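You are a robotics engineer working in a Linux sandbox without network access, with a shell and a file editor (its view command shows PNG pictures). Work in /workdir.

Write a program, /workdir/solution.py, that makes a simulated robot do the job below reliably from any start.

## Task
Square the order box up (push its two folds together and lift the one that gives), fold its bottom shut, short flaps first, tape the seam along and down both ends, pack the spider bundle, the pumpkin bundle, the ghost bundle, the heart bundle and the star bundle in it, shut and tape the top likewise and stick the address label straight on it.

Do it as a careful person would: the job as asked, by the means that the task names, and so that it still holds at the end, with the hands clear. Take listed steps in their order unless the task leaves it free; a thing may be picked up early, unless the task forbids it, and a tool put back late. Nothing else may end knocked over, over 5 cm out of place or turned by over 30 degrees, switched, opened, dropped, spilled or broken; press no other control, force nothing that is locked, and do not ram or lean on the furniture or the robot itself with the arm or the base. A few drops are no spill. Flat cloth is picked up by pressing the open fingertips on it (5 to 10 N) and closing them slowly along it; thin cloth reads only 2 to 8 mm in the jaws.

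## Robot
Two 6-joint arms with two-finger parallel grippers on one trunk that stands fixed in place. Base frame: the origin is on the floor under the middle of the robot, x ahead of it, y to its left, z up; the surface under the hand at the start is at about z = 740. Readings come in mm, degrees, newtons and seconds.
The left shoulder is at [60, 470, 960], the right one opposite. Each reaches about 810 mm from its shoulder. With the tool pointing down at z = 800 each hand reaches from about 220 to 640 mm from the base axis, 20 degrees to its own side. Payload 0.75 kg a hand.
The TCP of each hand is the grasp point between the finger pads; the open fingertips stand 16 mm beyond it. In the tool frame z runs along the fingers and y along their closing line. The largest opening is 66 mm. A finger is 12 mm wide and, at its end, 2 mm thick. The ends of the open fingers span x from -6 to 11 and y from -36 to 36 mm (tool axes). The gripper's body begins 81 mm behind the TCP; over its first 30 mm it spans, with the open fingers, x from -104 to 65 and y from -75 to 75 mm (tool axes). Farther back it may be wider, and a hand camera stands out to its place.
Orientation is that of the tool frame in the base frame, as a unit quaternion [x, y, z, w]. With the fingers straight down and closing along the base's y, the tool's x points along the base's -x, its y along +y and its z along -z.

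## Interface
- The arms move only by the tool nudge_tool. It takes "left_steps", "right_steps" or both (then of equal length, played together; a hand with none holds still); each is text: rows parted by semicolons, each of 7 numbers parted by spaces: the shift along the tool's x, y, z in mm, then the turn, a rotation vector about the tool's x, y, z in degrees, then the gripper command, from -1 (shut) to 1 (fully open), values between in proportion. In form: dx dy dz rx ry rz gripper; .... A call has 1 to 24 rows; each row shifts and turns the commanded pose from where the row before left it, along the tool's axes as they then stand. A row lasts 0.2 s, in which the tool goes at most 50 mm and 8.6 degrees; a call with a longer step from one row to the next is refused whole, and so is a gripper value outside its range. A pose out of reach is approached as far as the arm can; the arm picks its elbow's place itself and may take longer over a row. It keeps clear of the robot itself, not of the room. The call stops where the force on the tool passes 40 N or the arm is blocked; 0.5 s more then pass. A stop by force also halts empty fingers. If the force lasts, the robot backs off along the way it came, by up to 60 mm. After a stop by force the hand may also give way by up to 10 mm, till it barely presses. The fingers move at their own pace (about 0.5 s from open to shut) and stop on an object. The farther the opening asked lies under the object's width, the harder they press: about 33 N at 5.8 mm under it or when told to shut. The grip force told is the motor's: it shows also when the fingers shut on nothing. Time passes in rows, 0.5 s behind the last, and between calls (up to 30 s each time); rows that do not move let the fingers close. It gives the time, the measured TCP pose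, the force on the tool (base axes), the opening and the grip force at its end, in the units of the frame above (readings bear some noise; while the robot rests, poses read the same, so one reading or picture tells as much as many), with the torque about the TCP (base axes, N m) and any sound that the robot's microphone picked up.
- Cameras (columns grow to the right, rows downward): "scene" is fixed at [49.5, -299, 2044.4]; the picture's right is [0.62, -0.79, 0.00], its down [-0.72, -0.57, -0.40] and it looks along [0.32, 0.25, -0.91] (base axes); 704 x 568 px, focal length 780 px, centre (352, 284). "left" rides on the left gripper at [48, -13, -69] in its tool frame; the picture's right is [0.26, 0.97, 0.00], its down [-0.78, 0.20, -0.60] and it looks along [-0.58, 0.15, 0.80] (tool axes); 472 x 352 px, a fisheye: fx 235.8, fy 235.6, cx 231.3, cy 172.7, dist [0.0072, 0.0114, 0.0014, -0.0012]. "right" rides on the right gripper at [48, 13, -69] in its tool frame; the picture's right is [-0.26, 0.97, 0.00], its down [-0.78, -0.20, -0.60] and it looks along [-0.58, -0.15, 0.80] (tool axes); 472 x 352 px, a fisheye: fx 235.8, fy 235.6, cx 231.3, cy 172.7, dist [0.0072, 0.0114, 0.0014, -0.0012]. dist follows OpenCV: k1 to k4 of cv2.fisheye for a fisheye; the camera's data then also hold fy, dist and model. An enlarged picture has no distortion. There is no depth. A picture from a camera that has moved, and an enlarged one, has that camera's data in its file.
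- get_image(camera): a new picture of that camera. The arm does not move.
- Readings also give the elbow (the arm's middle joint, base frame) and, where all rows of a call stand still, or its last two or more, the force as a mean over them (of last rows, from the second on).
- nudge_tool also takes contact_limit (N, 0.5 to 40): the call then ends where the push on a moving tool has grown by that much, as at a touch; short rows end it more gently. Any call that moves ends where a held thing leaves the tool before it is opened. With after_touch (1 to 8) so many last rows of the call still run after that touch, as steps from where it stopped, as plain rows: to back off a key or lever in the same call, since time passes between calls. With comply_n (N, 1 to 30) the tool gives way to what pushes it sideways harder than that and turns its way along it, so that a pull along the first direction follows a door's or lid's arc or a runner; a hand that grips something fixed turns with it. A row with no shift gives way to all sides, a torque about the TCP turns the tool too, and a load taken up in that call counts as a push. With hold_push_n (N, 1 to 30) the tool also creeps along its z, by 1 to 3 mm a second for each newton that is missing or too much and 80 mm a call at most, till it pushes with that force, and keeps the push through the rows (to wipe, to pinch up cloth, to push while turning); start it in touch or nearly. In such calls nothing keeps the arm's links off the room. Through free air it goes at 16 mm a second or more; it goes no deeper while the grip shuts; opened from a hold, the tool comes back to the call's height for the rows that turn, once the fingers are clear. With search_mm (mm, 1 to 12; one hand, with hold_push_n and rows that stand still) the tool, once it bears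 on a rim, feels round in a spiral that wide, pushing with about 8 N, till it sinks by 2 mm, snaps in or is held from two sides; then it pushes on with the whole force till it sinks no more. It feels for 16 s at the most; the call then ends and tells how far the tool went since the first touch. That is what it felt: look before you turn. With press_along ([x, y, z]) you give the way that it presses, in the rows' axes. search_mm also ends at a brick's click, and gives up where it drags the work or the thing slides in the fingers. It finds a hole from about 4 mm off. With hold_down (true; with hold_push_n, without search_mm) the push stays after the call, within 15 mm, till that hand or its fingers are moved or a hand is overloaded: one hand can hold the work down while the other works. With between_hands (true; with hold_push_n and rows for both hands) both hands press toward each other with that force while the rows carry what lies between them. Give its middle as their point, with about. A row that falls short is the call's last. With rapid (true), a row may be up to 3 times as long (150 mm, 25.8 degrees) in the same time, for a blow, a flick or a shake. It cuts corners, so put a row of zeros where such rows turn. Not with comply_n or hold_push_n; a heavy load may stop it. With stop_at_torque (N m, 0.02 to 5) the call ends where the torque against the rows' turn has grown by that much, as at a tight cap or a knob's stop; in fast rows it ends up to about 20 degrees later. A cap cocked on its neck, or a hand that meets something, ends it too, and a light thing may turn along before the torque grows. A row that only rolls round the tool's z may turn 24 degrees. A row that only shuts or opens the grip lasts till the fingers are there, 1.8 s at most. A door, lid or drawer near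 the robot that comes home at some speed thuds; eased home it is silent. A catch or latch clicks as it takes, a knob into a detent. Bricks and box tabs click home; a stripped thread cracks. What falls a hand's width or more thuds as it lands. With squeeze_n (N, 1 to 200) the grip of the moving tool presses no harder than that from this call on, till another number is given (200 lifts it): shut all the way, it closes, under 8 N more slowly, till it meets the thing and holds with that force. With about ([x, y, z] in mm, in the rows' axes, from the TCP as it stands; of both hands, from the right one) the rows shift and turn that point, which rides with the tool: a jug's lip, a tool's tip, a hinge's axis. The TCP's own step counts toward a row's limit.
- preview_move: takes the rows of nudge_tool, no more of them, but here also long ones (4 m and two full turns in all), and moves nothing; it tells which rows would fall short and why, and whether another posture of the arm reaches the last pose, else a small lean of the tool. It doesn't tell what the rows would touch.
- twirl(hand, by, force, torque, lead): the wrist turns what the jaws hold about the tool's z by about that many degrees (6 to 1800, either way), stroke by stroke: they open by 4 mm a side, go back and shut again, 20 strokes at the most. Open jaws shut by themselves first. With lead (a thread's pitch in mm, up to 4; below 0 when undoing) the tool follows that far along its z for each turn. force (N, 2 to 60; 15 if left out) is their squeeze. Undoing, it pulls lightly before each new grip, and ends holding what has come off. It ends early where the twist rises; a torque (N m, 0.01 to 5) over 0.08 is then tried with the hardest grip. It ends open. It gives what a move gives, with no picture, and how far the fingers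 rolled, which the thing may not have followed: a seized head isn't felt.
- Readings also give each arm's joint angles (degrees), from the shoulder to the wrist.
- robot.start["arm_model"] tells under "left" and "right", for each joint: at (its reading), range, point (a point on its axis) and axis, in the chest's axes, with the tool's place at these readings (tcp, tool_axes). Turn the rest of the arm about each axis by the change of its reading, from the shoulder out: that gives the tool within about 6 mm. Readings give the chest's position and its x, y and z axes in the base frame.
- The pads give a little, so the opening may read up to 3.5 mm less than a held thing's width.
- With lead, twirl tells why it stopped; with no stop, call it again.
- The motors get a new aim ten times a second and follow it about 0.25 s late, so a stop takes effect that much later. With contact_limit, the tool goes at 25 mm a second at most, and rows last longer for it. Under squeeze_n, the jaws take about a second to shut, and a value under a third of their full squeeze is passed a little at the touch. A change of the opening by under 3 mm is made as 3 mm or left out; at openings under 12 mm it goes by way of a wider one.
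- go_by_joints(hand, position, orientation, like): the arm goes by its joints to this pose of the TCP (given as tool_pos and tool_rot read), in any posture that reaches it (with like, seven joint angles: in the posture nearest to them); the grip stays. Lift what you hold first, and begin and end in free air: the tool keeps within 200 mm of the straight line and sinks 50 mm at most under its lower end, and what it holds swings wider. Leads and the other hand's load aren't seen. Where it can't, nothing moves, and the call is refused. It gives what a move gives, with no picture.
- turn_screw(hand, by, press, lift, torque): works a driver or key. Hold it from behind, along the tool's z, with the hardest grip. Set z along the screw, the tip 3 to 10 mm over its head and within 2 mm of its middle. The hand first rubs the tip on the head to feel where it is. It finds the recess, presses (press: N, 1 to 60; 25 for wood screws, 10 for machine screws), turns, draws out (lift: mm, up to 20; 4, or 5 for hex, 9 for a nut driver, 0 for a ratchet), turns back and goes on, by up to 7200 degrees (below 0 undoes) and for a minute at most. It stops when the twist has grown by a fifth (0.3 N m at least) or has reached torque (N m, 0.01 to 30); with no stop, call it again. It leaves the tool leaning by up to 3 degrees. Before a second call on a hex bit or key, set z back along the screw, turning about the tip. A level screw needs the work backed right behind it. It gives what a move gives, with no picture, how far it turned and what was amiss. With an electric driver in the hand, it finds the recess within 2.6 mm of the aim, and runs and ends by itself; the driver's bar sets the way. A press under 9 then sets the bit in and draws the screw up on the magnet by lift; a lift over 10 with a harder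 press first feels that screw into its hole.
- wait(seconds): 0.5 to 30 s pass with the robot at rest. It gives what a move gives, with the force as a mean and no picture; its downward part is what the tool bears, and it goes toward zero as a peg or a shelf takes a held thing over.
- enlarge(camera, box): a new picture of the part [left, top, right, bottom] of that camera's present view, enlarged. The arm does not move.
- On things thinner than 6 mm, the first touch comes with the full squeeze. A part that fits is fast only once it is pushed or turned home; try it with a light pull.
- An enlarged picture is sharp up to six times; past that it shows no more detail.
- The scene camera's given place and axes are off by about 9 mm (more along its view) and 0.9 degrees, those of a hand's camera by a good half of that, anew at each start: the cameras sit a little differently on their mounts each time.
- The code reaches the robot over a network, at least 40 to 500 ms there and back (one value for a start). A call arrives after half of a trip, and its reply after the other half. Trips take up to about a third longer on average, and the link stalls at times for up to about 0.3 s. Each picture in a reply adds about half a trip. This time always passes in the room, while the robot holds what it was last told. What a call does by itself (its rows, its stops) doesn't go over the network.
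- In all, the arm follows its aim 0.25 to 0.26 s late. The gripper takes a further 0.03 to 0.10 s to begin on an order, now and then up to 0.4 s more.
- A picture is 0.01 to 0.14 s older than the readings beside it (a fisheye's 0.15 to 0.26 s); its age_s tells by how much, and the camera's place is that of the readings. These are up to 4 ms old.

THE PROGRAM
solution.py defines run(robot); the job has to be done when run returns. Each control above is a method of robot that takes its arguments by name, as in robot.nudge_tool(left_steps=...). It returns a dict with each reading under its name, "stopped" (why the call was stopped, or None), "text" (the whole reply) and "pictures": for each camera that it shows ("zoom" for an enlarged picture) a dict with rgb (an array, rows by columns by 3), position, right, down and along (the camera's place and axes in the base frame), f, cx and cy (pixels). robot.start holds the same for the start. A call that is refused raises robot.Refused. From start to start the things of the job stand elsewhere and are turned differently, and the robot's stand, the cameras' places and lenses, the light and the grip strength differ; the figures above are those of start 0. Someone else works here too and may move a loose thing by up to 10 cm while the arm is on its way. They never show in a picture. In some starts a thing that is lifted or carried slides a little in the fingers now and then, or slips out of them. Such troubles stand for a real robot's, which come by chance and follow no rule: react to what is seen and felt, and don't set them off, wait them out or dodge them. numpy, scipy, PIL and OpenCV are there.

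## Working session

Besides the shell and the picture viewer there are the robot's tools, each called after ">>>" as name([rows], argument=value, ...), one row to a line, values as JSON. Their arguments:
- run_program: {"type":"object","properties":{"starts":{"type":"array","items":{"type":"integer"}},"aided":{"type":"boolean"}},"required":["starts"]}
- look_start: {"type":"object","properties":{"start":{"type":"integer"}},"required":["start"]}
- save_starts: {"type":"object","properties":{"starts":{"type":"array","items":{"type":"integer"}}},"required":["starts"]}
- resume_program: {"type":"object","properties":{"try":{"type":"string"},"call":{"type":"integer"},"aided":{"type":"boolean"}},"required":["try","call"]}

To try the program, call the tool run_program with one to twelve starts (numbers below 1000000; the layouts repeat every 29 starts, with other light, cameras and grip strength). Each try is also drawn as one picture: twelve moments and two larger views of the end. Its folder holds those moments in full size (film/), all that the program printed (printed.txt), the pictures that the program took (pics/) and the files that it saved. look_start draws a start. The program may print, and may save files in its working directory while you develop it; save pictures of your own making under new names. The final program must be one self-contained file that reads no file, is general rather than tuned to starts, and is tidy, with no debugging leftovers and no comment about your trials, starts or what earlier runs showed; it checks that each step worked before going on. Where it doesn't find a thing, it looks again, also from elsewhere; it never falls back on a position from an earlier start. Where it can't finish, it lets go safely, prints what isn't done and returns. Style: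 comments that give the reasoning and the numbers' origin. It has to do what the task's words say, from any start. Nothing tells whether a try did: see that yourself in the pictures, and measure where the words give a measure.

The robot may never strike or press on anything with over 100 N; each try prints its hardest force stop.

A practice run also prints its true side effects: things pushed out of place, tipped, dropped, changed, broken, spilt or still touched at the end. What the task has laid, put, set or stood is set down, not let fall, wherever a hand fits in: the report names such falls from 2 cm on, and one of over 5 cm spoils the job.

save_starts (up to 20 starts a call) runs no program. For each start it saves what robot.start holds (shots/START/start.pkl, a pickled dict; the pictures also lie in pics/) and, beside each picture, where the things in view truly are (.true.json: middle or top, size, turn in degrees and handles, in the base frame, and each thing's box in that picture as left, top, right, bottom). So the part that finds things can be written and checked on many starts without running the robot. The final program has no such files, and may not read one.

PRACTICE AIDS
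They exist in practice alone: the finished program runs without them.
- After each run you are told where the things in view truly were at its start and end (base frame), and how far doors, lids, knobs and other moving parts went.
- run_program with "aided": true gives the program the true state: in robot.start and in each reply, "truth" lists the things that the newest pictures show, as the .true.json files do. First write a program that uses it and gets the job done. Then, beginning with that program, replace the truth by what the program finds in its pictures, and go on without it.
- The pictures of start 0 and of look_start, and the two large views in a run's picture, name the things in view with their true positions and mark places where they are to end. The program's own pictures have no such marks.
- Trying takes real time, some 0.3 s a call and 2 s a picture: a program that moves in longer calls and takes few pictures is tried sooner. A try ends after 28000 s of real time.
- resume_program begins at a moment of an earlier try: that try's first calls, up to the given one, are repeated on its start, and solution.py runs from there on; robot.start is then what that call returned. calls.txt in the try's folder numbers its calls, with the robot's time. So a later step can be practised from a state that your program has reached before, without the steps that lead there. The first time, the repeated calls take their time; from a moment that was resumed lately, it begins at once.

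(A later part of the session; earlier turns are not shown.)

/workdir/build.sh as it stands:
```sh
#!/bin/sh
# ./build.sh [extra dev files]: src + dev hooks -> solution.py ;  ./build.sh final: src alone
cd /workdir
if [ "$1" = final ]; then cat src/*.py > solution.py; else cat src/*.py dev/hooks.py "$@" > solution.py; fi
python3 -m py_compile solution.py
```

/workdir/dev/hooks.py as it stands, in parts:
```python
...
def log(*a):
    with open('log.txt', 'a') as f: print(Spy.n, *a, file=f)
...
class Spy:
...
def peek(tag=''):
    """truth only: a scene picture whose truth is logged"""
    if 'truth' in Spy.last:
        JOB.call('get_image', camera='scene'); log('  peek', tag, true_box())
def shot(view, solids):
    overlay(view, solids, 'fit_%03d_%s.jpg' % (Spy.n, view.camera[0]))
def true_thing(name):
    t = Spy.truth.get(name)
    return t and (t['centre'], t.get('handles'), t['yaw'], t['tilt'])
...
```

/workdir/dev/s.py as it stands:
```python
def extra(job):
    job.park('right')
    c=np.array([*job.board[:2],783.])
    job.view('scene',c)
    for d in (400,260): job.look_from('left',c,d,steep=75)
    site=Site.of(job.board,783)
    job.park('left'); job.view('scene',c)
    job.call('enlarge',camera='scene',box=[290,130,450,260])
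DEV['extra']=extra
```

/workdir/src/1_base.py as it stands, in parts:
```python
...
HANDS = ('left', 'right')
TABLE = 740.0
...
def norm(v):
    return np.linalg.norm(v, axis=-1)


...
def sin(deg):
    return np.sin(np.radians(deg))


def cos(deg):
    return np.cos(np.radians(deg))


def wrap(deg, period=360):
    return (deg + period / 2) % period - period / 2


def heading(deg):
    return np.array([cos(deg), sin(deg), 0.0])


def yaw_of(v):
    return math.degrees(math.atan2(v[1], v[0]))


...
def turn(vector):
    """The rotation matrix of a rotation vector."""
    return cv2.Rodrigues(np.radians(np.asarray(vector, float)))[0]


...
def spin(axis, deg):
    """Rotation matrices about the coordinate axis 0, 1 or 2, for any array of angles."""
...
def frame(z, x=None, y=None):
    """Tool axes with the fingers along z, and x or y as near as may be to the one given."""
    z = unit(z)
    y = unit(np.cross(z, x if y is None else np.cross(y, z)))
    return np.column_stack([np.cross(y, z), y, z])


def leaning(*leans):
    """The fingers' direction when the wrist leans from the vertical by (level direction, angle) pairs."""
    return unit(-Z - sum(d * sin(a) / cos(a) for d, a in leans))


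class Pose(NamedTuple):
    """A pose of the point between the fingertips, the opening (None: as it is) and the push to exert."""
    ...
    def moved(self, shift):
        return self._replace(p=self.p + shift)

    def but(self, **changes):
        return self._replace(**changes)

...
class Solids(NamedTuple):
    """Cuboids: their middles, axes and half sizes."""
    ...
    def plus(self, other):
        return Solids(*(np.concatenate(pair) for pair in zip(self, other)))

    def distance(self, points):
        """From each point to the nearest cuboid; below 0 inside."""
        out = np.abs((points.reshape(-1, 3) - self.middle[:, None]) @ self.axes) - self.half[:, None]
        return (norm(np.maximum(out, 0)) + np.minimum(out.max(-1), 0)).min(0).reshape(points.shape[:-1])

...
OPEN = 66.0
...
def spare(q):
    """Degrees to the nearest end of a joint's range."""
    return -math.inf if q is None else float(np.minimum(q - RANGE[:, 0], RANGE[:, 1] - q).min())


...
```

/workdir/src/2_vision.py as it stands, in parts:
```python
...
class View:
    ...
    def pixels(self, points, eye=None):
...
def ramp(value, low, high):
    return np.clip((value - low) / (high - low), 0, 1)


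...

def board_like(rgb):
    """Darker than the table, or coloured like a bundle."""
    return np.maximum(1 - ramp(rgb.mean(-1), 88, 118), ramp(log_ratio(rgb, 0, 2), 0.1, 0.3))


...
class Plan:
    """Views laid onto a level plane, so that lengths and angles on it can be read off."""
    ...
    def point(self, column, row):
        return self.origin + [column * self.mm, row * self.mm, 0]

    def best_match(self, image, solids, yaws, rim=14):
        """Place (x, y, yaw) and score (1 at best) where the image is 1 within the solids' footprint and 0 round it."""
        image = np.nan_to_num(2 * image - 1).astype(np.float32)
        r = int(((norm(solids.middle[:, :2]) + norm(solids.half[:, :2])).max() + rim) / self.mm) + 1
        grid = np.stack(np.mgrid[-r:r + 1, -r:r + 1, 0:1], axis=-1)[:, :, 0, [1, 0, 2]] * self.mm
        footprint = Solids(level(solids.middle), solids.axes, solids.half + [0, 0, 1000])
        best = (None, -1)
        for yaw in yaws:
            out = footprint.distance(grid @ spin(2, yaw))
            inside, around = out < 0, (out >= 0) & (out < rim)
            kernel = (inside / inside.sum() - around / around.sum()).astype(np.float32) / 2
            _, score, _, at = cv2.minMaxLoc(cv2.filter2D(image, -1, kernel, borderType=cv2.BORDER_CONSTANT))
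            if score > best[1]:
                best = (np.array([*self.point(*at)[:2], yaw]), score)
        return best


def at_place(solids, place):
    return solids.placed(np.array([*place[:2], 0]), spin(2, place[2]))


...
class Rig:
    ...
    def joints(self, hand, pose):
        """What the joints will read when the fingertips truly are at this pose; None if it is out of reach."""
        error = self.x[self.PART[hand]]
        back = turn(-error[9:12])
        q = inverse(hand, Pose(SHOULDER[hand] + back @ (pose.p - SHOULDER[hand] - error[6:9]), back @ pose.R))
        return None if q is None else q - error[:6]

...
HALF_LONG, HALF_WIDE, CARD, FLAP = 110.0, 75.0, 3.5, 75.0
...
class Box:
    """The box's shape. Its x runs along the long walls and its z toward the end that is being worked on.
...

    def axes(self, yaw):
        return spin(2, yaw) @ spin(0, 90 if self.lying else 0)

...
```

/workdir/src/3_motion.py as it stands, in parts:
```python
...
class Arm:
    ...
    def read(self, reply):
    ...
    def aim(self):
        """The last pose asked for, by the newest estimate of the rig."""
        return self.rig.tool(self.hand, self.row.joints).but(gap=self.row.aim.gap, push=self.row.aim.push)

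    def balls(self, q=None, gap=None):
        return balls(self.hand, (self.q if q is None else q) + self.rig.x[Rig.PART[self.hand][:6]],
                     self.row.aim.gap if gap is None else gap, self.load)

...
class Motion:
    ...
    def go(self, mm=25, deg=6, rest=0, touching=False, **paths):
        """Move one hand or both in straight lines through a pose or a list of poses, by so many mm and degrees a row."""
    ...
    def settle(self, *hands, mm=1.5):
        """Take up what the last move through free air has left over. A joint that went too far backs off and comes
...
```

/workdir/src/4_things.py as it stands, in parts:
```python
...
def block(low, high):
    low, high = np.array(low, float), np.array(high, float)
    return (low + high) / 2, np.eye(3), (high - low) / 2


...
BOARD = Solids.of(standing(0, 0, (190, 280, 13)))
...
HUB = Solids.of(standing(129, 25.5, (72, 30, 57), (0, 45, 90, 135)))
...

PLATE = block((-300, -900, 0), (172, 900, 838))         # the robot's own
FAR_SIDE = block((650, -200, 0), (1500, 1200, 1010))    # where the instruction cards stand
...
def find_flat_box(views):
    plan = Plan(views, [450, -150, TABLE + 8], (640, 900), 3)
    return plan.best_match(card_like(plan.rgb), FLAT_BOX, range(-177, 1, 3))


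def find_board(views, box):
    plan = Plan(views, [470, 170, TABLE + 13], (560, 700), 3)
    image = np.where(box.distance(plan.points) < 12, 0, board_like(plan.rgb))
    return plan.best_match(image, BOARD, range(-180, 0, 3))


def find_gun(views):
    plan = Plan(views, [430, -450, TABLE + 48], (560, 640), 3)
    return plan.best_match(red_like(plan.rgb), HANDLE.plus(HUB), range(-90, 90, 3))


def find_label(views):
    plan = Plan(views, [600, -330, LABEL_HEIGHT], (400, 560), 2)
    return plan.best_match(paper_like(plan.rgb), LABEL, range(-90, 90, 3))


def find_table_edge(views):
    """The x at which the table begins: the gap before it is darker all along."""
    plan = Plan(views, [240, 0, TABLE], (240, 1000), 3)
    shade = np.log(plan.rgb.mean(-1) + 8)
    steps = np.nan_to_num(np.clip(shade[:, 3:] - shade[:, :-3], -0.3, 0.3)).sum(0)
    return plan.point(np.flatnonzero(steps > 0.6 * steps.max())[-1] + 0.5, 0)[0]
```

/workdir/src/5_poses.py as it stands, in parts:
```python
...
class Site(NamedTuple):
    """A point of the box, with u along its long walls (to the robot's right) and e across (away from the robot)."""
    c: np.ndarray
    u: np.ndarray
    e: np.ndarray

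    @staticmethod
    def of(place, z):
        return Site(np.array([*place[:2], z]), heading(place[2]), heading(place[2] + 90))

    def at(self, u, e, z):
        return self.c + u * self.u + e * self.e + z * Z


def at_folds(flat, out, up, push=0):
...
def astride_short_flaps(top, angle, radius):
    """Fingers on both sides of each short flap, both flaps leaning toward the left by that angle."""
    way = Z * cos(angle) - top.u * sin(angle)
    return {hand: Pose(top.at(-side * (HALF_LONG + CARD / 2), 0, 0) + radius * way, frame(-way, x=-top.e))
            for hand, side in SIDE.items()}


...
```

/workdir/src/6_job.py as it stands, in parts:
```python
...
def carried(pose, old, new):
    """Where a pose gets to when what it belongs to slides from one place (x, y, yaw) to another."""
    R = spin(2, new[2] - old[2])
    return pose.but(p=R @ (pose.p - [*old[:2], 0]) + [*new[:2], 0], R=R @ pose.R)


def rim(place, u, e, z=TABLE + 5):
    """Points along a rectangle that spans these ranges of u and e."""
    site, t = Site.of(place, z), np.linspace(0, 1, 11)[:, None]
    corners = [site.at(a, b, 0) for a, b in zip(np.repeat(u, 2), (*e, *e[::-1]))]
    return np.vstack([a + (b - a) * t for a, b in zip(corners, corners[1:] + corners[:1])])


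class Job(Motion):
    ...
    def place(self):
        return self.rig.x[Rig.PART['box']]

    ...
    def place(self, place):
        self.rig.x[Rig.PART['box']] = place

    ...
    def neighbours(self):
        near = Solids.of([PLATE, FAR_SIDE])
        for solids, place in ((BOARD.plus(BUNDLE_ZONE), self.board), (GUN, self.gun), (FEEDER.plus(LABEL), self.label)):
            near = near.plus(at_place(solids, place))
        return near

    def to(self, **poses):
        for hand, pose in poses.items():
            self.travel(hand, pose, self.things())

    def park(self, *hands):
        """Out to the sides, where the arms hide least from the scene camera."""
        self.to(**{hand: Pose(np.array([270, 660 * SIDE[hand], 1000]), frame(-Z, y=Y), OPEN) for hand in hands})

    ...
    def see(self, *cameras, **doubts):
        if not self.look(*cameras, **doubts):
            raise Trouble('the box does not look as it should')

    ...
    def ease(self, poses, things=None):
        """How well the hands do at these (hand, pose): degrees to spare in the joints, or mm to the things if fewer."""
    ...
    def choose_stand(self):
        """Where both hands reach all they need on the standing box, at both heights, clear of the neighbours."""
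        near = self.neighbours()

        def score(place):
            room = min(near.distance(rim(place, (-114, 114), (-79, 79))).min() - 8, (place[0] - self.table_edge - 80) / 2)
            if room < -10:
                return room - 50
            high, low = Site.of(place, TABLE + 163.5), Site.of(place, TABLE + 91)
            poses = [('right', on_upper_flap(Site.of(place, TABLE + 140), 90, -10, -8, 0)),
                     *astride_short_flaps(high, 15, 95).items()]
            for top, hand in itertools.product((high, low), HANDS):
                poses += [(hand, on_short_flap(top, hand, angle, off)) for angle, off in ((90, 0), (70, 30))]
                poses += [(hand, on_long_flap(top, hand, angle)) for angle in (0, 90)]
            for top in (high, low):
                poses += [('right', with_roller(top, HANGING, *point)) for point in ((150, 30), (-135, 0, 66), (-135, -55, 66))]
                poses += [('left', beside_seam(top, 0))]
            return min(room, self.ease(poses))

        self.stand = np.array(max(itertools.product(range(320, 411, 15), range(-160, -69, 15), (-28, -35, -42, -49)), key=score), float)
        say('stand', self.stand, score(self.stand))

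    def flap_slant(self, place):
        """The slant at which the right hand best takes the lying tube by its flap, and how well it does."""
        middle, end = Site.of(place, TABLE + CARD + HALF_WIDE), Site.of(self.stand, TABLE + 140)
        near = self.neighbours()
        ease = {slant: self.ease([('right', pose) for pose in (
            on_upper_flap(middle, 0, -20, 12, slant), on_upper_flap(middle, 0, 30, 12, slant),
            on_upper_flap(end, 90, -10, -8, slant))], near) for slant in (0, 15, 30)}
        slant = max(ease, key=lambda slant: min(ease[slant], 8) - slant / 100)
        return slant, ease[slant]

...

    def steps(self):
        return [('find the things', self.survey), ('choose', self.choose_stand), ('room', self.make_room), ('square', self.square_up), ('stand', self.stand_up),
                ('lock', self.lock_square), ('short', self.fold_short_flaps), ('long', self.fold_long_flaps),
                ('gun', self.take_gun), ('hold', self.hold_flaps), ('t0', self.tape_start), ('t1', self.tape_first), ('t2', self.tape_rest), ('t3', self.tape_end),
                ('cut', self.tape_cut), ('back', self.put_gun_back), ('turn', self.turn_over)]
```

View /workdir/v/a.png

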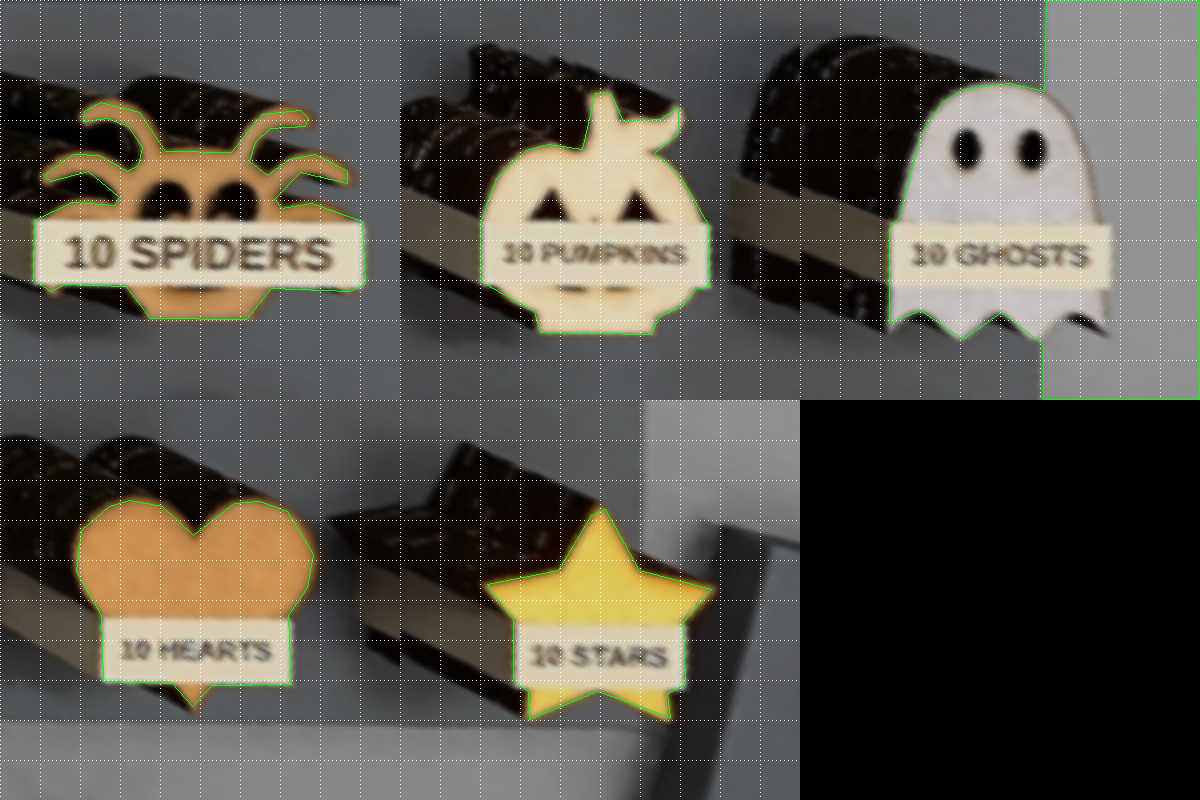

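```bash
cd /workdir; python3 - <<'E'
import re
s=open('src/2_vision.py').read()
a=s.index('    def best_match('); b=s.index('def at_place(')
s=s[:a]+'''    def best_match(self, image, polygons, yaws, rim=14):
        """Place (x, y, yaw) and score (1 at best) where the image is 1 within the polygons and 0 round them."""
        image = np.nan_to_num(2 * image - 1).astype(np.float32)
        r = int((max(norm(polygon).max() for polygon in polygons) + rim) / self.mm) + 2
        inside = np.zeros((8 * r + 4, 8 * r + 4), np.uint8)         # drawn four times as fine
        for polygon in polygons:
            cv2.fillPoly(inside, [(4 * (polygon / self.mm + r) + 1.5).round().astype(np.int32)], 1)
        around = (cv2.distanceTransform(1 - inside, cv2.DIST_L2, 5) < 4 * rim / self.mm) & (inside == 0)
        kernel = cv2.resize(8 * (inside / inside.sum() - around / around.sum()), None, fx=0.25, fy=0.25, interpolation=cv2.INTER_AREA)
        best = (None, -2)
        for yaw in yaws:
            turned = cv2.warpAffine(kernel, cv2.getRotationMatrix2D((r, r), -float(yaw), 1), kernel.shape)
            _, score, _, at = cv2.minMaxLoc(cv2.filter2D(image, -1, turned, borderType=cv2.BORDER_CONSTANT))
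            if score > best[1]:
                best = (np.array([*self.point(*at)[:2], yaw]), score)
        return best


'''+s[b:]
s=s.replace('''def board_like(rgb):''','''def bundle_like(rgb):
    """In red, a bundle's burnt sides read about 20, the board 90, the table 140 and a bundle's top 195 or more."""
    return ramp(rgb[..., 0], 80, 185)


def board_like(rgb):''')
open('src/2_vision.py','w').write(s)

s=open('src/1_base.py').read()
s=s.replace('''    def distance(self, points):
        """From each''','''    def footprints(self):
        corners = np.array([[1, 1, 0], [1, -1, 0], [-1, -1, 0], [-1, 1, 0]])
        return [(middle + corners * half @ axes.T)[:, :2] for middle, axes, half in zip(*self)]

    def distance(self, points):
        """From each''')
open('src/1_base.py','w').write(s)

s=open('src/4_things.py').read()
s=s.replace("FLAT_BOX, range(-177","FLAT_BOX.footprints(), range(-177").replace("image, BOARD, range","image, BOARD.footprints(), range").replace("HANDLE.plus(HUB), range","HANDLE.plus(HUB).footprints(), range").replace("LABEL, range(-90","LABEL.footprints(), range(-90")
s=s.replace('''PLATE = block(''','''BOARD_TOP, BUNDLE_HEIGHT = TABLE + 13, 31.0


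class Bundle(NamedTuple):
    name: str
    closing: float      # the way in which it is narrow enough for the fingers: 0 along its paper band, 90 across
    width: float
    length: float
    slot: tuple         # its place in the box: column along the long walls, and far (1) or near (-1) row
    half: tuple         # one half of its top's outline, as x, y, x, y ...

    @property
    def outline(self):
        half = np.reshape(self.half, (-1, 2))
        return np.vstack([half, half[::-1] * [-1, 1]])


BUNDLES = (
    Bundle('spider', 90, 55, 80, (0, 1), (12, -27, 18, -19, 41, -19, 41, -2, 30, 2, 20, 1, 19, 3, 26, 9, 38, 7, 38, 10, 30, 15,
                                          18, 9, 13, 14, 18, 20, 28, 22, 26, 26, 16, 25, 9, 15)),
    Bundle('pumpkin', 0, 55, 62, (1, 1), (14, -30, 15, -25, 28, -18, 28, -2, 23, 9, 16, 16, 5, 17, 3, 30)),
    Bundle('ghost', 0, 55, 65, (-1, 1), (0, -25, 10, -32, 19, -25, 27, -30, 28, -3, 25, -1, 20, 19, 13, 28, 4, 32)),
    Bundle('heart', 90, 55, 61, (1, -1), (0, -27, 4, -20, 23, -20, 23, -3, 29, 4, 30, 14, 24, 23, 16, 26, 9, 25, 0, 17)),
    Bundle('star', 90, 55, 58, (-1, -1), (0, -20, 18, -27, 17, -19, 21, -18, 21, -2, 29, 7, 10, 12, 0, 27)))

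PLATE = block(''')
s=s.replace('''def find_table_edge(''','''def find_bundle(views, bundle, near, z, mm, deg):
    """Its place within so many mm and degrees of one that is near, if its top is at height z."""
    plan = Plan(views, [*near[:2], z], (2 * mm + 100,) * 2, 0.6 + mm / 150)
    yaws = near[2] + np.linspace(-deg, deg, 13 + int(deg / 3))
    return plan.best_match(bundle_like(plan.rgb), [bundle.outline], yaws, rim=5)


def find_table_edge(''')
open('src/4_things.py','w').write(s)

s=open('src/5_poses.py').read()
s=s.rstrip('\n')+'''


# The hand is 169 mm broad across its two cameras and the box 150. So it goes in with its closing line along the box,
# leaning so far toward the small camera that the large one stays above the flaps. It takes a bundle leaning alike.
PACKING_LEAN, GRIP_DEPTH = 23, 13


def at_bundle(site, lean, tilt=0):
    """Fingers that close along u on a bundle whose top is at the site. The wrist leans toward e, and tilts toward u."""
    R = turn(tilt * site.e) @ frame(leaning((site.e, lean)), x=site.e)
    return Pose(site.at(0, 0, -GRIP_DEPTH), R, OPEN)


def in_slot(place, slot):
    """A bundle's lowest edge 5 mm over the box's floor. At the ends the hand tilts, for its rail to clear the wall."""
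    column, row = slot
    tilt = 20 * column * row
    middle = Site.of(place, TABLE + 2 * CARD + 5 + BUNDLE_HEIGHT + 26 * abs(sin(tilt))).at(66 * column, 35 * row, 0)
    return at_bundle(Site.of([*middle[:2], place[2] + 90 + 90 * row], middle[2]), PACKING_LEAN, tilt)


def by_short_flaps(top, up=0):
    """Fingers on both short flaps, to carry the open box. The left flap bends out, toward its far-off arm."""
    return {hand: astride_short_flaps(top, angle, 48 + up)[hand] for hand, angle in (('left', 25), ('right', 0))}


'''
open('src/5_poses.py','w').write(s)
E
cat > dev/lay.py <<'E'
exec(open('/workdir/dev/off.py').read())
def say(*a): print(*a)
def layout(st):
    job,T=shot(st)
    sp=T['spider bundle'] if 'spider bundle' in T else None
    off={'spider':(0,95),'pumpkin':(-47,3),'ghost':(47,3),'heart':(-47,-92),'star':(47,-92)}
    n=next(n for n in off if n+' bundle' in T); t=T[n+' bundle']; yaw=t['yaw']
    c=np.array(t['centre'])-off[n][0]*heading(yaw)-off[n][1]*heading(yaw+90); job.board=np.array([*c[:2],yaw])
    job.bundles={n:np.array([*(c+o[0]*heading(yaw)+o[1]*heading(yaw+90))[:2],yaw]) for n,o in off.items()}
    g=T['red tape gun']; h=np.array(g['handles'][0],float); job.gun=np.array([*h[:2],yaw_of(np.array(g['centre'])-h)-10.3])
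    l=next((t for n,t in T.items() if n=='address label'),None)
    job.label=np.array([*l['centre'][:2],wrap(l['yaw']+(90 if l['size'][0]<l['size'][1] else 0),180)]) if l else find_label([job.overview])[0]
    job.table_edge=find_table_edge([job.overview]); job.T=T
    job.place=find_flat_box([job.overview])[0]
    return job
E
cat > dev/b2.py <<'E'
exec(open('/workdir/dev/lay.py').read())
for st in range(29):
    job=layout(st); out=[]
    for b in BUNDLES:
        p=job.bundles[b.name]; best={}
        for tilt in (0,8,16):
            best[tilt]=max((job.ease([('left',at_bundle(Site.of(p+[0,0,b.closing+f],784),lean,s*tilt).moved(up*Z)) for up in (0,60)]),lean) for f in (0,180) for lean in (-35,-23,-12,12,23,35) for s in (-1,1))
        t=next((t for t in best if best[t][0]>5),16)
        out.append('%s x%3.0f d%3.0f t%-2d e%3.0f'%(b.name[:2],p[0],norm(p[:2]-[60,470]),t,best[t][0]))
    print('%2d'%st,'edge %3.0f'%job.table_edge,job.board.round(),' | '.join(out))
E
python3 dev/b2.py
```

```text
Traceback (most recent call last):
  File "/workdir/dev/b2.py", line 3, in <module>
    job=layout(st); out=[]
  File "<string>", line 10, in layout
KeyError: 'red tape gun'
```

```bash
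cd /workdir; python3 - <<'E'
s=open('dev/lay.py').read()
s=s.replace("""    g=T['red tape gun']; h=np.array(g['handles'][0],float); job.gun=np.array([*h[:2],yaw_of(np.array(g['centre'])-h)-10.3])
""","""    if 'red tape gun' in T: g=T['red tape gun']; h=np.array(g['handles'][0],float); job.gun=np.array([*h[:2],yaw_of(np.array(g['centre'])-h)-10.3])
    else: job.gun=find_gun([job.overview])[0]
""")
open('dev/lay.py','w').write(s)
E
python3 dev/b2.py
```

```text
 0 edge 232 [469. 226. -96.] sp x563 d563 t0  e 19 | pu x476 d461 t0  e 29 | gh x467 d500 t0  e 34 | he x382 d373 t0  e 43 | st x372 d420 t0  e 36
 1 edge 298 [562. 211.  92.] sp x467 d484 t0  e 35 | pu x561 d587 t0  e 26 | gh x557 d541 t0  e 28 | he x656 d668 t16 e  8 | st x652 d628 t8  e 10
 2 edge 248 [359. 233.   8.] sp x346 d320 t0  e 44 | pu x312 d349 t0  e 44 | gh x405 d414 t0  e 36 | he x325 d427 t0  e 36 | st x419 d482 t0  e 35
 3 edge 242 [454. 188. -95.] sp x549 d569 t0  e 20 | pu x461 d465 t0  e 31 | gh x453 d513 t0  e 32 | he x367 d382 t0  e 42 | st x359 d438 t0  e 33
 4 edge 260 [445. 195. -90.] sp x540 d553 t0  e 24 | pu x448 d450 t0  e 30 | gh x448 d504 t0  e 33 | he x353 d371 t0  e 42 | st x353 d435 t0  e 33
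 5 edge 208 [394. 204. -92.] sp x489 d506 t0  e 31 | pu x399 d403 t0  e 37 | gh x395 d459 t0  e 33 | he x304 d325 t0  e 43 | st x300 d392 t0  e 39
 6 edge 262 [454. 189. -89.] sp x549 d563 t0  e 22 | pu x456 d460 t0  e 31 | gh x458 d515 t0  e 31 | he x361 d382 t0  e 41 | st x363 d447 t0  e 32
 7 edge 232 [510.  63. -98.] sp x604 d687 t16 e  3 | pu x519 d584 t0  e 24 | gh x506 d636 t0  e 16 | he x425 d504 t0  e 33 | st x412 d564 t0  e 26
 8 edge 226 [439.  94. -91.] sp x534 d606 t0  e 17 | pu x443 d505 t0  e 32 | gh x441 d570 t0  e 25 | he x348 d436 t0  e 33 | st x346 d510 t0  e 32
 9 edge 248 [ 346.  152. -179.] sp x348 d504 t0  e 32 | pu x393 d462 t0  e 35 | gh x299 d401 t0  e 37 | he x392 d401 t0  e 37 | st x298 d329 t0  e 43
10 edge 250 [412. 163.  90.] sp x317 d400 t0  e 38 | pu x409 d497 t0  e 33 | gh x409 d435 t0  e 32 | he x504 d568 t0  e 24 | st x504 d515 t0  e 30
11 edge 220 [395. 295. -90.] sp x490 d464 t0  e 36 | pu x398 d361 t0  e 42 | gh x398 d404 t0  e 37 | he x303 d275 t0  e 45 | st x303 d329 t0  e 43
12 edge 254 [442. 180. 104.] sp x350 d427 t0  e 33 | pu x451 d515 t0  e 31 | gh x428 d442 t0  e 33 | he x543 d576 t0  e 25 | st x520 d511 t0  e 32
13 edge 296 [512. 239. -91.] sp x607 d595 t0  e 12 | pu x516 d492 t0  e 34 | gh x514 d533 t0  e 29 | he x421 d404 t0  e 39 | st x419 d453 t0  e 36
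14 edge 302 [497. 188. -89.] sp x592 d601 t0  e 14 | pu x499 d498 t0  e 34 | gh x501 d550 t0  e 29 | he x404 d417 t0  e 36 | st x406 d478 t0  e 36
15 edge 248 [451. 255. -94.] sp x546 d534 t0  e 25 | pu x458 d432 t0  e 32 | gh x451 d471 t0  e 32 | he x363 d343 t0  e 43 | st x356 d391 t0  e 40
16 edge 236 [532. 173. 103.] sp x439 d495 t0  e 34 | pu x539 d589 t0  e 21 | gh x518 d523 t0  e 32 | he x632 d656 t0  e  7 | st x611 d597 t0  e 18
17 edge 220 [372. 210. 171.] sp x357 d462 t0  e 34 | pu x418 d449 t0  e 38 | gh x325 d368 t0  e 43 | he x433 d412 t0  e 35 | st x340 d323 t0  e 45
18 edge 196 [407. 210. -90.] sp x502 d513 t0  e 30 | pu x410 d410 t0  e 36 | gh x410 d466 t0  e 34 | he x315 d332 t0  e 43 | st x315 d399 t0  e 38
19 edge 242 [450. 241. -97.] sp x544 d541 t0  e 23 | pu x458 d438 t0  e 31 | gh x447 d476 t0  e 33 | he x364 d349 t0  e 42 | st x353 d395 t0  e 39
20 edge 196 [436.  99. -91.] sp x531 d601 t0  e 18 | pu x440 d500 t0  e 33 | gh x438 d564 t0  e 26 | he x345 d430 t0  e 33 | st x343 d504 t0  e 33
21 edge 236 [437. 207. -88.] sp x532 d539 t0  e 26 | pu x438 d436 t0  e 32 | gh x442 d492 t0  e 34 | he x343 d359 t0  e 44 | st x347 d425 t0  e 34
22 edge 248 [413. 263.  95.] sp x318 d336 t0  e 44 | pu x414 d435 t0  e 33 | gh x406 d381 t0  e 40 | he x508 d511 t0  e 31 | st x500 d466 t0  e 36
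23 edge 238 [357. 260.   6.] sp x347 d310 t0  e 43 | pu x310 d328 t0  e 43 | gh x403 d399 t0  e 39 | he x320 d402 t0  e 39 | st x413 d462 t0  e 35
24 edge 214 [418. 155. -87.] sp x513 d549 t0  e 26 | pu x419 d448 t0  e 32 | gh x424 d513 t0  e 33 | he x324 d380 t0  e 41 | st x329 d455 t0  e 31
25 edge 212 [386. 296. -90.] sp x481 d456 t0  e 37 | pu x389 d353 t0  e 43 | gh x389 d396 t0  e 38 | he x294 d266 t0  e 44 | st x294 d322 t0  e 43
26 edge 248 [478. 132. 105.] sp x386 d488 t0  e 34 | pu x487 d575 t0  e 21 | gh x463 d498 t0  e 34 | he x579 d631 t0  e 16 | st x554 d563 t0  e 26
27 edge 302 [463. 245. -88.] sp x558 d545 t0  e 24 | pu x464 d442 t0  e 31 | gh x468 d490 t0  e 35 | he x369 d359 t0  e 44 | st x373 d417 t0  e 36
28 edge 248 [456. 257. -90.] sp x551 d535 t0  e 25 | pu x459 d432 t0  e 32 | gh x459 d476 t0  e 34 | he x364 d346 t0  e 42 | st x364 d400 t0  e 38
```

```bash
cd /workdir; python3 - <<'E'
s=open('src/6_job.py').read()
s=s.replace('''    def flap_slant(self, place):''','''    def room_for_box(self, place, near):
        """How far the standing box would be from its neighbours; its middle also stays well over the table."""
        return min(near.distance(rim(place, (-114, 114), (-79, 79))).min() - 8, (place[0] - self.table_edge - 80) / 2)

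    def choose_packing(self):
        """Only the left hand reaches the board, and only the right one gets into the box at all the leans needed.
        So the box needs a place on the right, and beside it a spot where the bundles change hands."""
        near, upright = self.neighbours(), Box.upright()

        def box_score(place):
            room = self.room_for_box(place, near)
            poses = [*by_short_flaps(Site.of(place, TABLE + 91)).items()]
            poses += [('right', in_slot(place, bundle.slot).moved(up * Z)) for bundle in BUNDLES for up in (0, 190)]
            return min(room, self.ease(poses)) if room > -10 else room - 50

        def at_spot(hand, spot, flip=0):
            return hand, at_bundle(Site.of(spot + [0, 0, flip], TABLE + BUNDLE_HEIGHT), PACKING_LEAN)

        spots = []
        for spot in grid(range(300, 461, 20), range(-120, 81, 20), range(0, 360, 30)):
            room = min(near.distance(np.array([*spot[:2], TABLE + 5])) - 48, spot[0] - self.table_edge - 50)
            if room > -5:
                poses = [at_spot('right', spot), max((at_spot('left', spot, flip) for flip in (0, 180)), key=lambda pose: self.ease([pose]))]
                spots.append((min(room, self.ease(poses, near)), spot, poses))
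        spots = sorted(spots, key=lambda spot: -spot[0])[:150]
        hands = [[balls(hand, self.rig.joints(hand, pose), OPEN) for hand, pose in poses] for score, _, poses in spots if score > -50]
        middles, radii = (np.array([np.concatenate([hand[k] for hand in pair]) for pair in hands]) for k in (0, 1))

        def with_spot(place):
            score = box_score(place)
            if score < -10:
                return score, place, spots[0][1]
            panels = upright.panels(place)
            free = np.minimum((panels.distance(middles) - radii).min(1) - 8, [
                panels.distance(np.array([*spot[:2], TABLE + 20])) - 50 for _, spot, _ in spots[:len(hands)]])
            scores = np.minimum(free, [spot[0] for spot in spots[:len(hands)]])
            return min(score, scores.max()), place, spots[scores.argmax()][1]

        score, self.packing, self.spot = max(map(with_spot, grid(range(320, 461, 20), range(-290, -149, 20), range(-120, -49, 10))),
                                             key=lambda found: min(found[0], 12) - norm(found[1] - [390, -200, -90]) / 40)
        say('packing', self.packing, self.spot, score)

    def flap_slant(self, place):''')
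s=s.replace('''            room = min(near.distance(rim(place, (-114, 114), (-79, 79))).min() - 8, (place[0] - self.table_edge - 80) / 2)
''','''            room = self.room_for_box(place, near)
''')
s=s.replace('''np.array(max(itertools.product(range(320, 411, 15), range(-160, -69, 15), (-28, -35, -42, -49)), key=score), float)''','''max(grid(range(320, 411, 15), range(-160, -69, 15), (-28, -35, -42, -49)), key=score)''')
s=s.replace('''def rim(place''','''def grid(*ranges):
    return np.array(list(itertools.product(*ranges)), float)


def rim(place''')
open('src/6_job.py','w').write(s)
s=open('src/2_vision.py').read()
s=s.replace('''    def axes(self, yaw):''','''    @staticmethod
    def upright():
        """Square and open, standing on its shut bottom."""
        box = Box()
        box.lying, box.shear, box.far_flaps = False, 90.0, 90.0
        return box

    def axes(self, yaw):''')
open('src/2_vision.py','w').write(s)
E
cat > dev/b3.py <<'E'
exec(open('/workdir/dev/lay.py').read())
for st in range(29):
    job=layout(st); t=time.time(); print('%2d'%st,'edge %3.0f'%job.table_edge,job.board.round(),job.gun.round(),job.label.round(),end=' '); job.choose_packing(); 
print(time.time()-t)
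E
python3 dev/b3.py
```

```text
 0 edge 232 [469. 226. -96.] [ 321. -404.    0.] [ 652. -268.    0.] packing [ 420. -170. -100.] [320.  40. 120.] 12.174316262090187
 1 edge 298 [562. 211.  92.] [ 405. -428.   -9.] [ 665. -248.  -13.] packing [ 420. -170. -100.] [380.  40.  90.] 12.174316262090187
 2 edge 248 [359. 233.   8.] [ 342. -443.  -15.] [ 649. -312.    4.] packing [ 420. -170. -100.] [320.  20. 120.] 12.174316262090187
 3 edge 242 [454. 188. -95.] [ 351. -470.    0.] [ 624. -300.   -3.] packing [ 420. -170. -100.] [320.  20.  90.] 12.174316262090187
 4 edge 260 [445. 195. -90.] [ 351. -515.    0.] [ 647. -310.   30.] packing [ 420. -170. -100.] [340.  20.  90.] 12.174316262090187
 5 edge 208 [394. 204. -92.] [ 420. -362.  -90.] [ 570. -317.   34.] packing [ 380. -150. -100.] [300.  40.  90.] 13.333023127675123
 6 edge 262 [454. 189. -89.] [ 366. -506.    9.] [ 608. -302.    3.] packing [ 420. -170. -100.] [340.  20.  90.] 12.174316262090187
 7 edge 232 [510.  63. -98.] [ 480. -431.  -90.] [ 623. -391.    1.] packing [ 420. -170. -100.] [300.  60. 120.] 12.174316262090187
 8 edge 226 [439.  94. -91.] [ 432. -446.  -90.] [ 639. -380.    2.] packing [ 440. -190.  -90.] [300. -60.   0.] 9.561777295177375
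 9 edge 248 [ 346.  152. -179.] [ 276. -671.   57.] [ 632. -390.    0.] packing [ 360. -210. -100.] [460. -40.  60.] 6.184994942792047
10 edge 250 [412. 163.  90.] [ 360. -548.   -3.] [ 601. -364.   -1.] packing [ 420. -170. -100.] [320.   0.  90.] 12.174316262090187
11 edge 220 [395. 295. -90.] [ 288. -209.  -90.] [ 571. -184.   -6.] packing [ 440. -170.  -90.] [300.  60. 150.] 8.201816290211212
12 edge 254 [442. 180. 104.] [ 372. -440.  -12.] [ 610. -295.   -6.] packing [ 440. -190.  -90.] [320. -20.  90.] 9.561777295177375
13 edge 296 [512. 239. -91.] [ 480. -305.  -90.] [ 655. -239.  -13.] packing [ 400. -150. -110.] [360.  40.  90.] 7.182003715100592
14 edge 302 [497. 188. -89.] [ 426. -446.   -9.] [ 665. -283.    0.] packing [ 400. -190. -100.] [380.   0.  60.] 9.25
15 edge 248 [451. 255. -94.] [ 348. -425.  -12.] [ 639. -268.    3.] packing [ 420. -170. -100.] [320.  40. 120.] 12.174316262090187
16 edge 236 [532. 173. 103.] [ 333. -485.  -15.] [ 629. -278.   -1.] packing [ 420. -170. -100.] [320.  40. 120.] 12.174316262090187
17 edge 220 [372. 210. 171.] [ 330. -494.   -9.] [ 628. -270.   -3.] packing [ 420. -170. -100.] [300.   0.  90.] 12.174316262090187
18 edge 196 [407. 210. -90.] [ 315. -527.    9.] [ 590. -318.    2.] packing [ 420. -170. -100.] [300.   0.  90.] 12.174316262090187
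19 edge 242 [450. 241. -97.] [ 342. -395.    9.] [ 654. -234.  -23.] packing [ 360. -170. -110.] [320.  80. 150.] 16.10360768937323
20 edge 196 [436.  99. -91.] [ 324. -578.    0.] [ 579. -416.   22.] packing [ 440. -190.  -90.] [300. -60.   0.] 9.561777295177375
21 edge 236 [437. 207. -88.] [ 333. -425.   -6.] [ 652. -331.    1.] packing [ 420. -170. -100.] [320.  20.  90.] 12.174316262090187
22 edge 248 [413. 263.  95.] [ 447. -254.  -90.] [ 614. -194.  -19.] packing [ 340. -210. -100.] [340.  40. 150.] 6.25
23 edge 238 [357. 260.   6.] [ 336. -470.    0.] [ 612. -294.   -6.] packing [ 420. -170. -100.] [320.  40. 120.] 12.174316262090187
24 edge 214 [418. 155. -87.] [ 309. -557.    0.] [ 590. -340.   12.] packing [ 420. -170. -100.] [300. -20.  90.] 11.417166992736355
25 edge 212 [386. 296. -90.] [ 318. -386.   -3.] [ 569. -200.  -10.] packing [ 420. -170. -100.] [300.  60. 150.] 12.174316262090187
26 edge 248 [478. 132. 105.] [ 351. -530.  -12.] [ 629. -368.   13.] packing [ 440. -190.  -90.] [320. -40.  90.] 6.949539067493767
27 edge 302 [463. 245. -88.] [ 495. -257.  -90.] [ 703. -240.  -14.] packing [ 400. -150. -100.] [400.  80. 120.] 8.743156702370626
28 edge 248 [456. 257. -90.] [ 384. -440.   -3.] [ 619. -249.   -6.] packing [ 420. -170. -100.] [320.  40. 120.] 12.174316262090187
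5.092488527297974
```

```bash
cd /workdir; python3 - <<'E'
s=open('src/6_job.py').read()
a=s.index('    def steps(self):')
s=s[:a]+'''    # ------------------------------------------------------------ packing

    def carry_open_box(self, new):
        """Lift it a little by its short flaps and set it down at the new place."""
        if norm(new - self.place) < 10:
            return
        self.to(**{hand: pose.but(gap=50) for hand, pose in by_short_flaps(self.top, 75).items()})
        self.see('left', 'right', 'scene', moved=(4, 1))
        old, poses = self.place.copy(), by_short_flaps(self.top)
        self.go(mm=10, touching=True, **poses)
        self.grip(left=0, right=0)
        path = [(old, 14)] + [(place, 14) for place in np.linspace(old, new, 6)[1:]] + [(new, -1)]
        self.go(mm=10, deg=4, touching=True, **{hand: [carried(pose, old, place).moved(up * Z) for place, up in path] for hand, pose in poses.items()})
        peek()
        self.grip(left=50, right=50)
        self.place = new
        self.go(mm=12, **by_short_flaps(self.top, 75))
        self.see('left', 'right', 'scene', moved=(15, 6), flaps=6)

    def locate(self, bundle, view):
        """Its place and the height of its top, which tells on the board or on the table."""
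        z = BOARD_TOP + BUNDLE_HEIGHT
        place, _ = find_bundle([view], bundle, self.board, z, 210, 180)
        if at_place(BOARD, self.board).distance(np.array([*place[:2], TABLE + 5])) > 5:
            z = TABLE + BUNDLE_HEIGHT
        place, score = find_bundle([view], bundle, place, z, 25, 9)
        log('locate', bundle.name, place, z, '%.2f' % score, true_thing(bundle.name + ' bundle'))
        return place, z

    def take_bundle(self, hand, bundle, place, grip):
        """grip gives the hand's pose for a place of the bundle. The hand's own camera has the last word."""
        arm, pose = self.arm[hand], grip(place)
        self.to(**{hand: pose.moved(-75 * pose.R[:, 2])})
        self.settle(hand, mm=3)
        view = self.view(hand)
        place, score = find_bundle([view], bundle, place, pose.p[2] + GRIP_DEPTH, 20, 15)
        log('seen', bundle.name, place, '%.2f' % score, true_thing(bundle.name + ' bundle')); shot_bundle(view, bundle, place, pose.p[2] + GRIP_DEPTH)
        pose = grip(place)
        self.go(mm=15, **{hand: pose.moved(-30 * pose.R[:, 2])})
        self.settle(hand)
        self.go(mm=8, **{hand: pose})
        self.grip(**{hand: 0})
        log('width', arm.width, true_thing(bundle.name + ' bundle'))
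        arm.load = np.array([[0, 0, 3, 42.0]])
        self.go(mm=15, **{hand: arm.aim.moved(70 * Z)})
        peek(); log('held', arm.width, true_thing(bundle.name + ' bundle'))

    def set_down(self, hand, pose, up):
        self.go(mm=15, touching=True, **{hand: pose.moved(15 * Z)})
        self.go(mm=5, touching=True, **{hand: pose})
        self.grip(**{hand: OPEN})
        self.arm[hand].load = None
        self.go(mm=15, **{hand: self.arm[hand].aim.moved(up * Z)})

    def hand_over(self, bundle, place, z):
        """The left hand brings a bundle to the spot, leaning as far as its reach asks for. Gives its place there."""
        def grip(place, flip, lean, tilt=0, z=z):
            return at_bundle(Site.of(place + [0, 0, bundle.closing + flip], z), lean, tilt)

        def on_spot(lean):
            poses = [grip(self.spot - [0, 0, bundle.closing], flip, lean, z=TABLE + BUNDLE_HEIGHT - 1) for flip in (0, 180)]
            return max(poses, key=lambda pose: self.ease([('left', pose)], things))

        def worth(flip, lean, tilt):
            pose = grip(place, flip, lean, tilt)
            ease = self.ease([('left', pose), ('left', pose.moved(70 * Z)), ('left', on_spot(lean))], things)
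            return min(ease, 9) - abs(tilt) / 5 - abs(lean - PACKING_LEAN) / 20

        things = Solids.of([PLATE]).plus(self.box.panels(self.place))
        how = max(itertools.product((0, 180), (0, 12, 23, 35), range(-20, 21, 5)), key=lambda how: worth(*how))
        log('how', how, worth(*how))
        self.take_bundle('left', bundle, place, lambda place: grip(place, *how))
        self.to(left=on_spot(how[1]).moved(75 * Z).but(gap=0))
        self.settle('left', mm=3)
        self.set_down('left', on_spot(how[1]), 90)
        self.park('left')
        return self.spot - [0, 0, bundle.closing]

    def stow(self, bundle, place):
        def grip(place):
            """A long bundle is taken off its middle, to keep it from the wall."""
            site = Site.of(place + [0, 0, bundle.closing + flip], TABLE + BUNDLE_HEIGHT)
            return at_bundle(site, PACKING_LEAN).moved(-max(0, bundle.length / 2 - 33) * site.e)

        flip = 180 * (cos(place[2] + bundle.closing - self.spot[2]) < 0)
        self.take_bundle('right', bundle, place, grip)
        self.to(right=in_slot(self.place, bundle.slot).moved(190 * Z).but(gap=0))
        self.see('right', 'scene', moved=(4, 1))
        slot = in_slot(self.place, bundle.slot).but(gap=0)
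        self.go(right=slot.moved(160 * Z))
        self.settle('right')
        self.go(mm=15, right=slot.moved(70 * Z))
        self.settle('right')
        self.set_down('right', slot, 190)
        peek(); log('stowed', true_in_box(self, bundle.name + ' bundle'))

    def pack(self, bundle):
        place, z = self.bundles[bundle.name]
        turned = place[2] + bundle.closing
        self.stow(bundle, self.hand_over(bundle, place, z))

    def ready_to_pack(self):
        self.choose_packing()
        self.carry_open_box(self.packing)
        self.park(*HANDS)
        view = self.view('scene', np.array([*self.board[:2], TABLE + 30]))
        self.bundles = {bundle.name: self.locate(bundle, view) for bundle in BUNDLES}

'''+s[a:]
s=s.replace("('turn', self.turn_over)]","('turn', self.turn_over), ('ready', self.ready_to_pack),\n                *[(bundle.name, lambda bundle=bundle: self.pack(bundle)) for bundle in BUNDLES]]")
open('src/6_job.py','w').write(s)
E
cat >> dev/hooks.py <<'E'
def shot_bundle(view, bundle, place, z):
    im = np.clip(view.rgb, 0, 255).astype(np.uint8); im[view.free < 1, 2] //= 2
    P = np.c_[bundle.outline, np.zeros(len(bundle.outline))] @ spin(2, place[2]).T + [*place[:2], z]
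    cv2.polylines(im, [view.pixels(P).round().astype(np.int32)], True, (0, 255, 0), 1)
    cv2.imwrite('fit_%03d_%s.jpg' % (Spy.n, view.camera[0]), im[..., ::-1])
def true_in_box(job, name):
    t, b = Spy.truth.get(name), Spy.truth.get('order box')
    if not t or not b: return 'unseen'
    top = job.top; u = heading(b['yaw']); u = u * np.sign(u @ top.u); e = np.cross(Z, u); m = np.array(b['centre']); m = m + 76.75 * e * np.sign((top.c - m) @ e)
    d = np.array(t['centre']) - m
    return 'u %.0f e %.0f z %s yaw %.0f tilt %s' % (d @ u, d @ e, t['foot_top_z'], t['yaw'] - yaw_of(u), t['tilt'])
E
sed -i 's/        self.stow(bundle, self.hand_over(bundle, place, z))/        self.stow(bundle, self.hand_over(bundle, place, z))/' src/6_job.py; grep -n "def pack" -A5 src/6_job.py
```

```text
658:    def pack(self, bundle):
659-        place, z = self.bundles[bundle.name]
660-        turned = place[2] + bundle.closing
661-        self.stow(bundle, self.hand_over(bundle, place, z))
662-
663-    def ready_to_pack(self):
```

```bash
cd /workdir; python3 - <<'E'
s=open('src/6_job.py').read()
a=s.index('    def hand_over('); b=s.index('    def stow(')
s=s[:a]+'''    def hand_over(self, bundle, place, z):
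        """The left hand brings a bundle to the spot, leaning as far as its reach asks for. Gives its place there."""
        things = Solids.of([PLATE]).plus(self.box.panels(self.place))

        def taking(place, flip, lean, tilt):
            return at_bundle(Site.of(place + [0, 0, bundle.closing + flip], z), lean, tilt)

        def leaving(flip, lean):
            return at_bundle(Site.of(self.spot + [0, 0, flip], TABLE + BUNDLE_HEIGHT - 1), lean).but(gap=0)

        def worth(flip, lean, tilt, spot_flip):
            """A tilt takes up some of the opening, which has only 11 mm to spare."""
            pose = taking(place, flip, lean, tilt)
            ease = self.ease([('left', pose), ('left', pose.moved(70 * Z)), ('left', leaving(spot_flip, lean))], things)
            return min(ease, 9) - abs(tilt) / 5 - abs(lean - PACKING_LEAN) / 20

        flip, lean, tilt, spot_flip = max(itertools.product((0, 180), (0, 12, 23, 35), range(-20, 21, 5), (0, 180)), key=lambda how: worth(*how))
        log('how', flip, lean, tilt, spot_flip, worth(flip, lean, tilt, spot_flip))
        self.take_bundle('left', bundle, place, lambda place: taking(place, flip, lean, tilt))
        self.to(left=leaving(spot_flip, lean).moved(75 * Z))
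        self.settle('left', mm=3)
        self.set_down('left', leaving(spot_flip, lean), 90)
        self.park('left')
        return self.spot + [0, 0, spot_flip - flip - bundle.closing]

'''+s[b:]
s=s.replace("        turned = place[2] + bundle.closing\n","")
open('src/6_job.py','w').write(s)
E
echo "DEV['stop']=19" > dev/s.py; ./build.sh dev/s.py
```

```text
(no output)
```

>>> resume_program(try="066_start12", call=306, aided=true)

```text
start 12: the program ran to its end; ended at 705 s after 105 calls; force stops 0; side effects: none; picture: runs/068_start12/film.png
truly, at the start (base frame, mm): order box middle [480.0, -113.0, 742.0], turned -96.0 degrees; spider bundle middle [350.0, 157.0, 769.0], turned 104.0 degrees; order box inside top [440.0, -109.0, 818.0], turned -96.0 degrees; pumpkin bundle middle [450.0, 133.0, 769.0], turned 104.0 degrees; ghost bundle middle [428.0, 224.0, 769.0], turned 104.0 degrees; heart bundle middle [543.0, 155.0, 769.0], turned 104.0 degrees; star bundle middle [520.0, 246.0, 769.0], turned 104.0 degrees; address label middle [610.0, -295.0, 815.0], turned -96.0 degrees; order picking board middle [442.0, 179.0, 747.0], turned 104.0 degrees; order box left bottom flap middle [404.0, -70.0, 748.0], turned to 0.0 degrees (shut 90.0, open 0.0); order box front bottom flap middle [396.0, -105.0, 742.0], turned to 0.0 degrees (shut 90.0, open 0.0); order box left wall middle [483.0, -78.0, 748.0], turned to 2.0 degrees (shut 90.0, open 0.0); order box back bottom flap middle [381.0, -254.0, 751.0], turned to 0.0 degrees (shut 90.0, open 0.0); order box right bottom flap middle [382.0, -289.0, 744.0], turned to -0.0 degrees (shut 90.0, open 0.0); order box back wall middle [465.0, -262.0, 751.0], turned to 178.0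 degrees (shut 90.0, open 0.0); order box left top flap middle [563.0, -86.0, 748.0], turned to 0.0 degrees (shut 90.0, open 0.0)
truly, at the end (base frame, mm): order box middle [513.0, -193.0, 787.0], turned -88.0 degrees; spider bundle middle [465.0, -188.0, 759.0], turned 3.0 degrees; order box inside top [436.0, -195.0, 748.0], turned -88.0 degrees; pumpkin bundle middle [475.0, -264.0, 762.0], turned 105.0 degrees; ghost bundle middle [428.0, 224.0, 769.0], turned 104.0 degrees; heart bundle middle [543.0, 155.0, 769.0], turned 104.0 degrees; star bundle middle [520.0, 246.0, 769.0], turned 104.0 degrees; address label middle [610.0, -295.0, 815.0], turned -96.0 degrees; order box right top flap middle [439.0, -305.0, 867.0], turned to 0.5 degrees (shut 90.0, open 0.0); order box front top flap middle [512.0, -193.0, 871.0], turned to 0.5 degrees (shut 90.0, open 0.0); order box back top flap middle [359.0, -194.0, 871.0], turned to -0.1 degrees (shut 90.0, open 0.0); order box right wall middle [439.0, -305.0, 787.0], turned to 91.3 degrees (shut 90.0, open 0.0); order box left top flap middle [432.0, -82.0, 867.0], turned to 1.5 degrees (shut 90.0, open 0.0); order box back wall middle [359.0, -194.0, 787.0], turned to 88.7 degrees (shut 90.0, open 0.0); order box right bottom flap middle [439.0, -267.0, 745.0], turned to 89.7 degrees (shut 90.0, open 0.0); order box front bottom flap middle [474.0, -194.0, 742.0], turned to 90.0 degrees (shut 90.0, open 0.0)
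truly, parts that move: order box left bottom flap turns from 90 (shut) to 0 (open) degrees: 0 at the start, 0 to 89.8 on the way, 89.7 at the end; order box front bottom flap turns from 90 (shut) to 0 (open) degrees: 0 at the start, 0 to 90 on the way, 90 at the end; order box left wall turns from 90 (shut) to 0 (open) degrees: 2 at the start, 2 to 91.3 on the way, 91.3 at the end; order box back bottom flap turns from 90 (shut) to 0 (open) degrees: 0 at the start, 0 to 90 on the way, 90 at the end; order box right bottom flap turns from 90 (shut) to 0 (open) degrees: -0 at the start, -0 to 89.8 on the way, 89.7 at the end; order box back wall turns from 90 (shut) to 0 (open) degrees: 178 at the start, 88.7 to 178 on the way, 88.7 at the end; order box left top flap turns from 90 (shut) to 0 (open) degrees: 0 at the start, 0 to 2.2 on the way, 1.5 at the end; order box right top flap turns from 90 (shut) to 0 (open) degrees: 0 at the start, 0 to 0.6 on the way, 0.5 at the end
mismatch [ 0.  -0.1  0. ] 518.2
306 resumed /workdir/runs/066_start12/state_306_518.2.pkl
306 packing [ 440. -190.  -90.] [320. -20.  90.] 8.463137463573787
18@326 19@370 20@411
```

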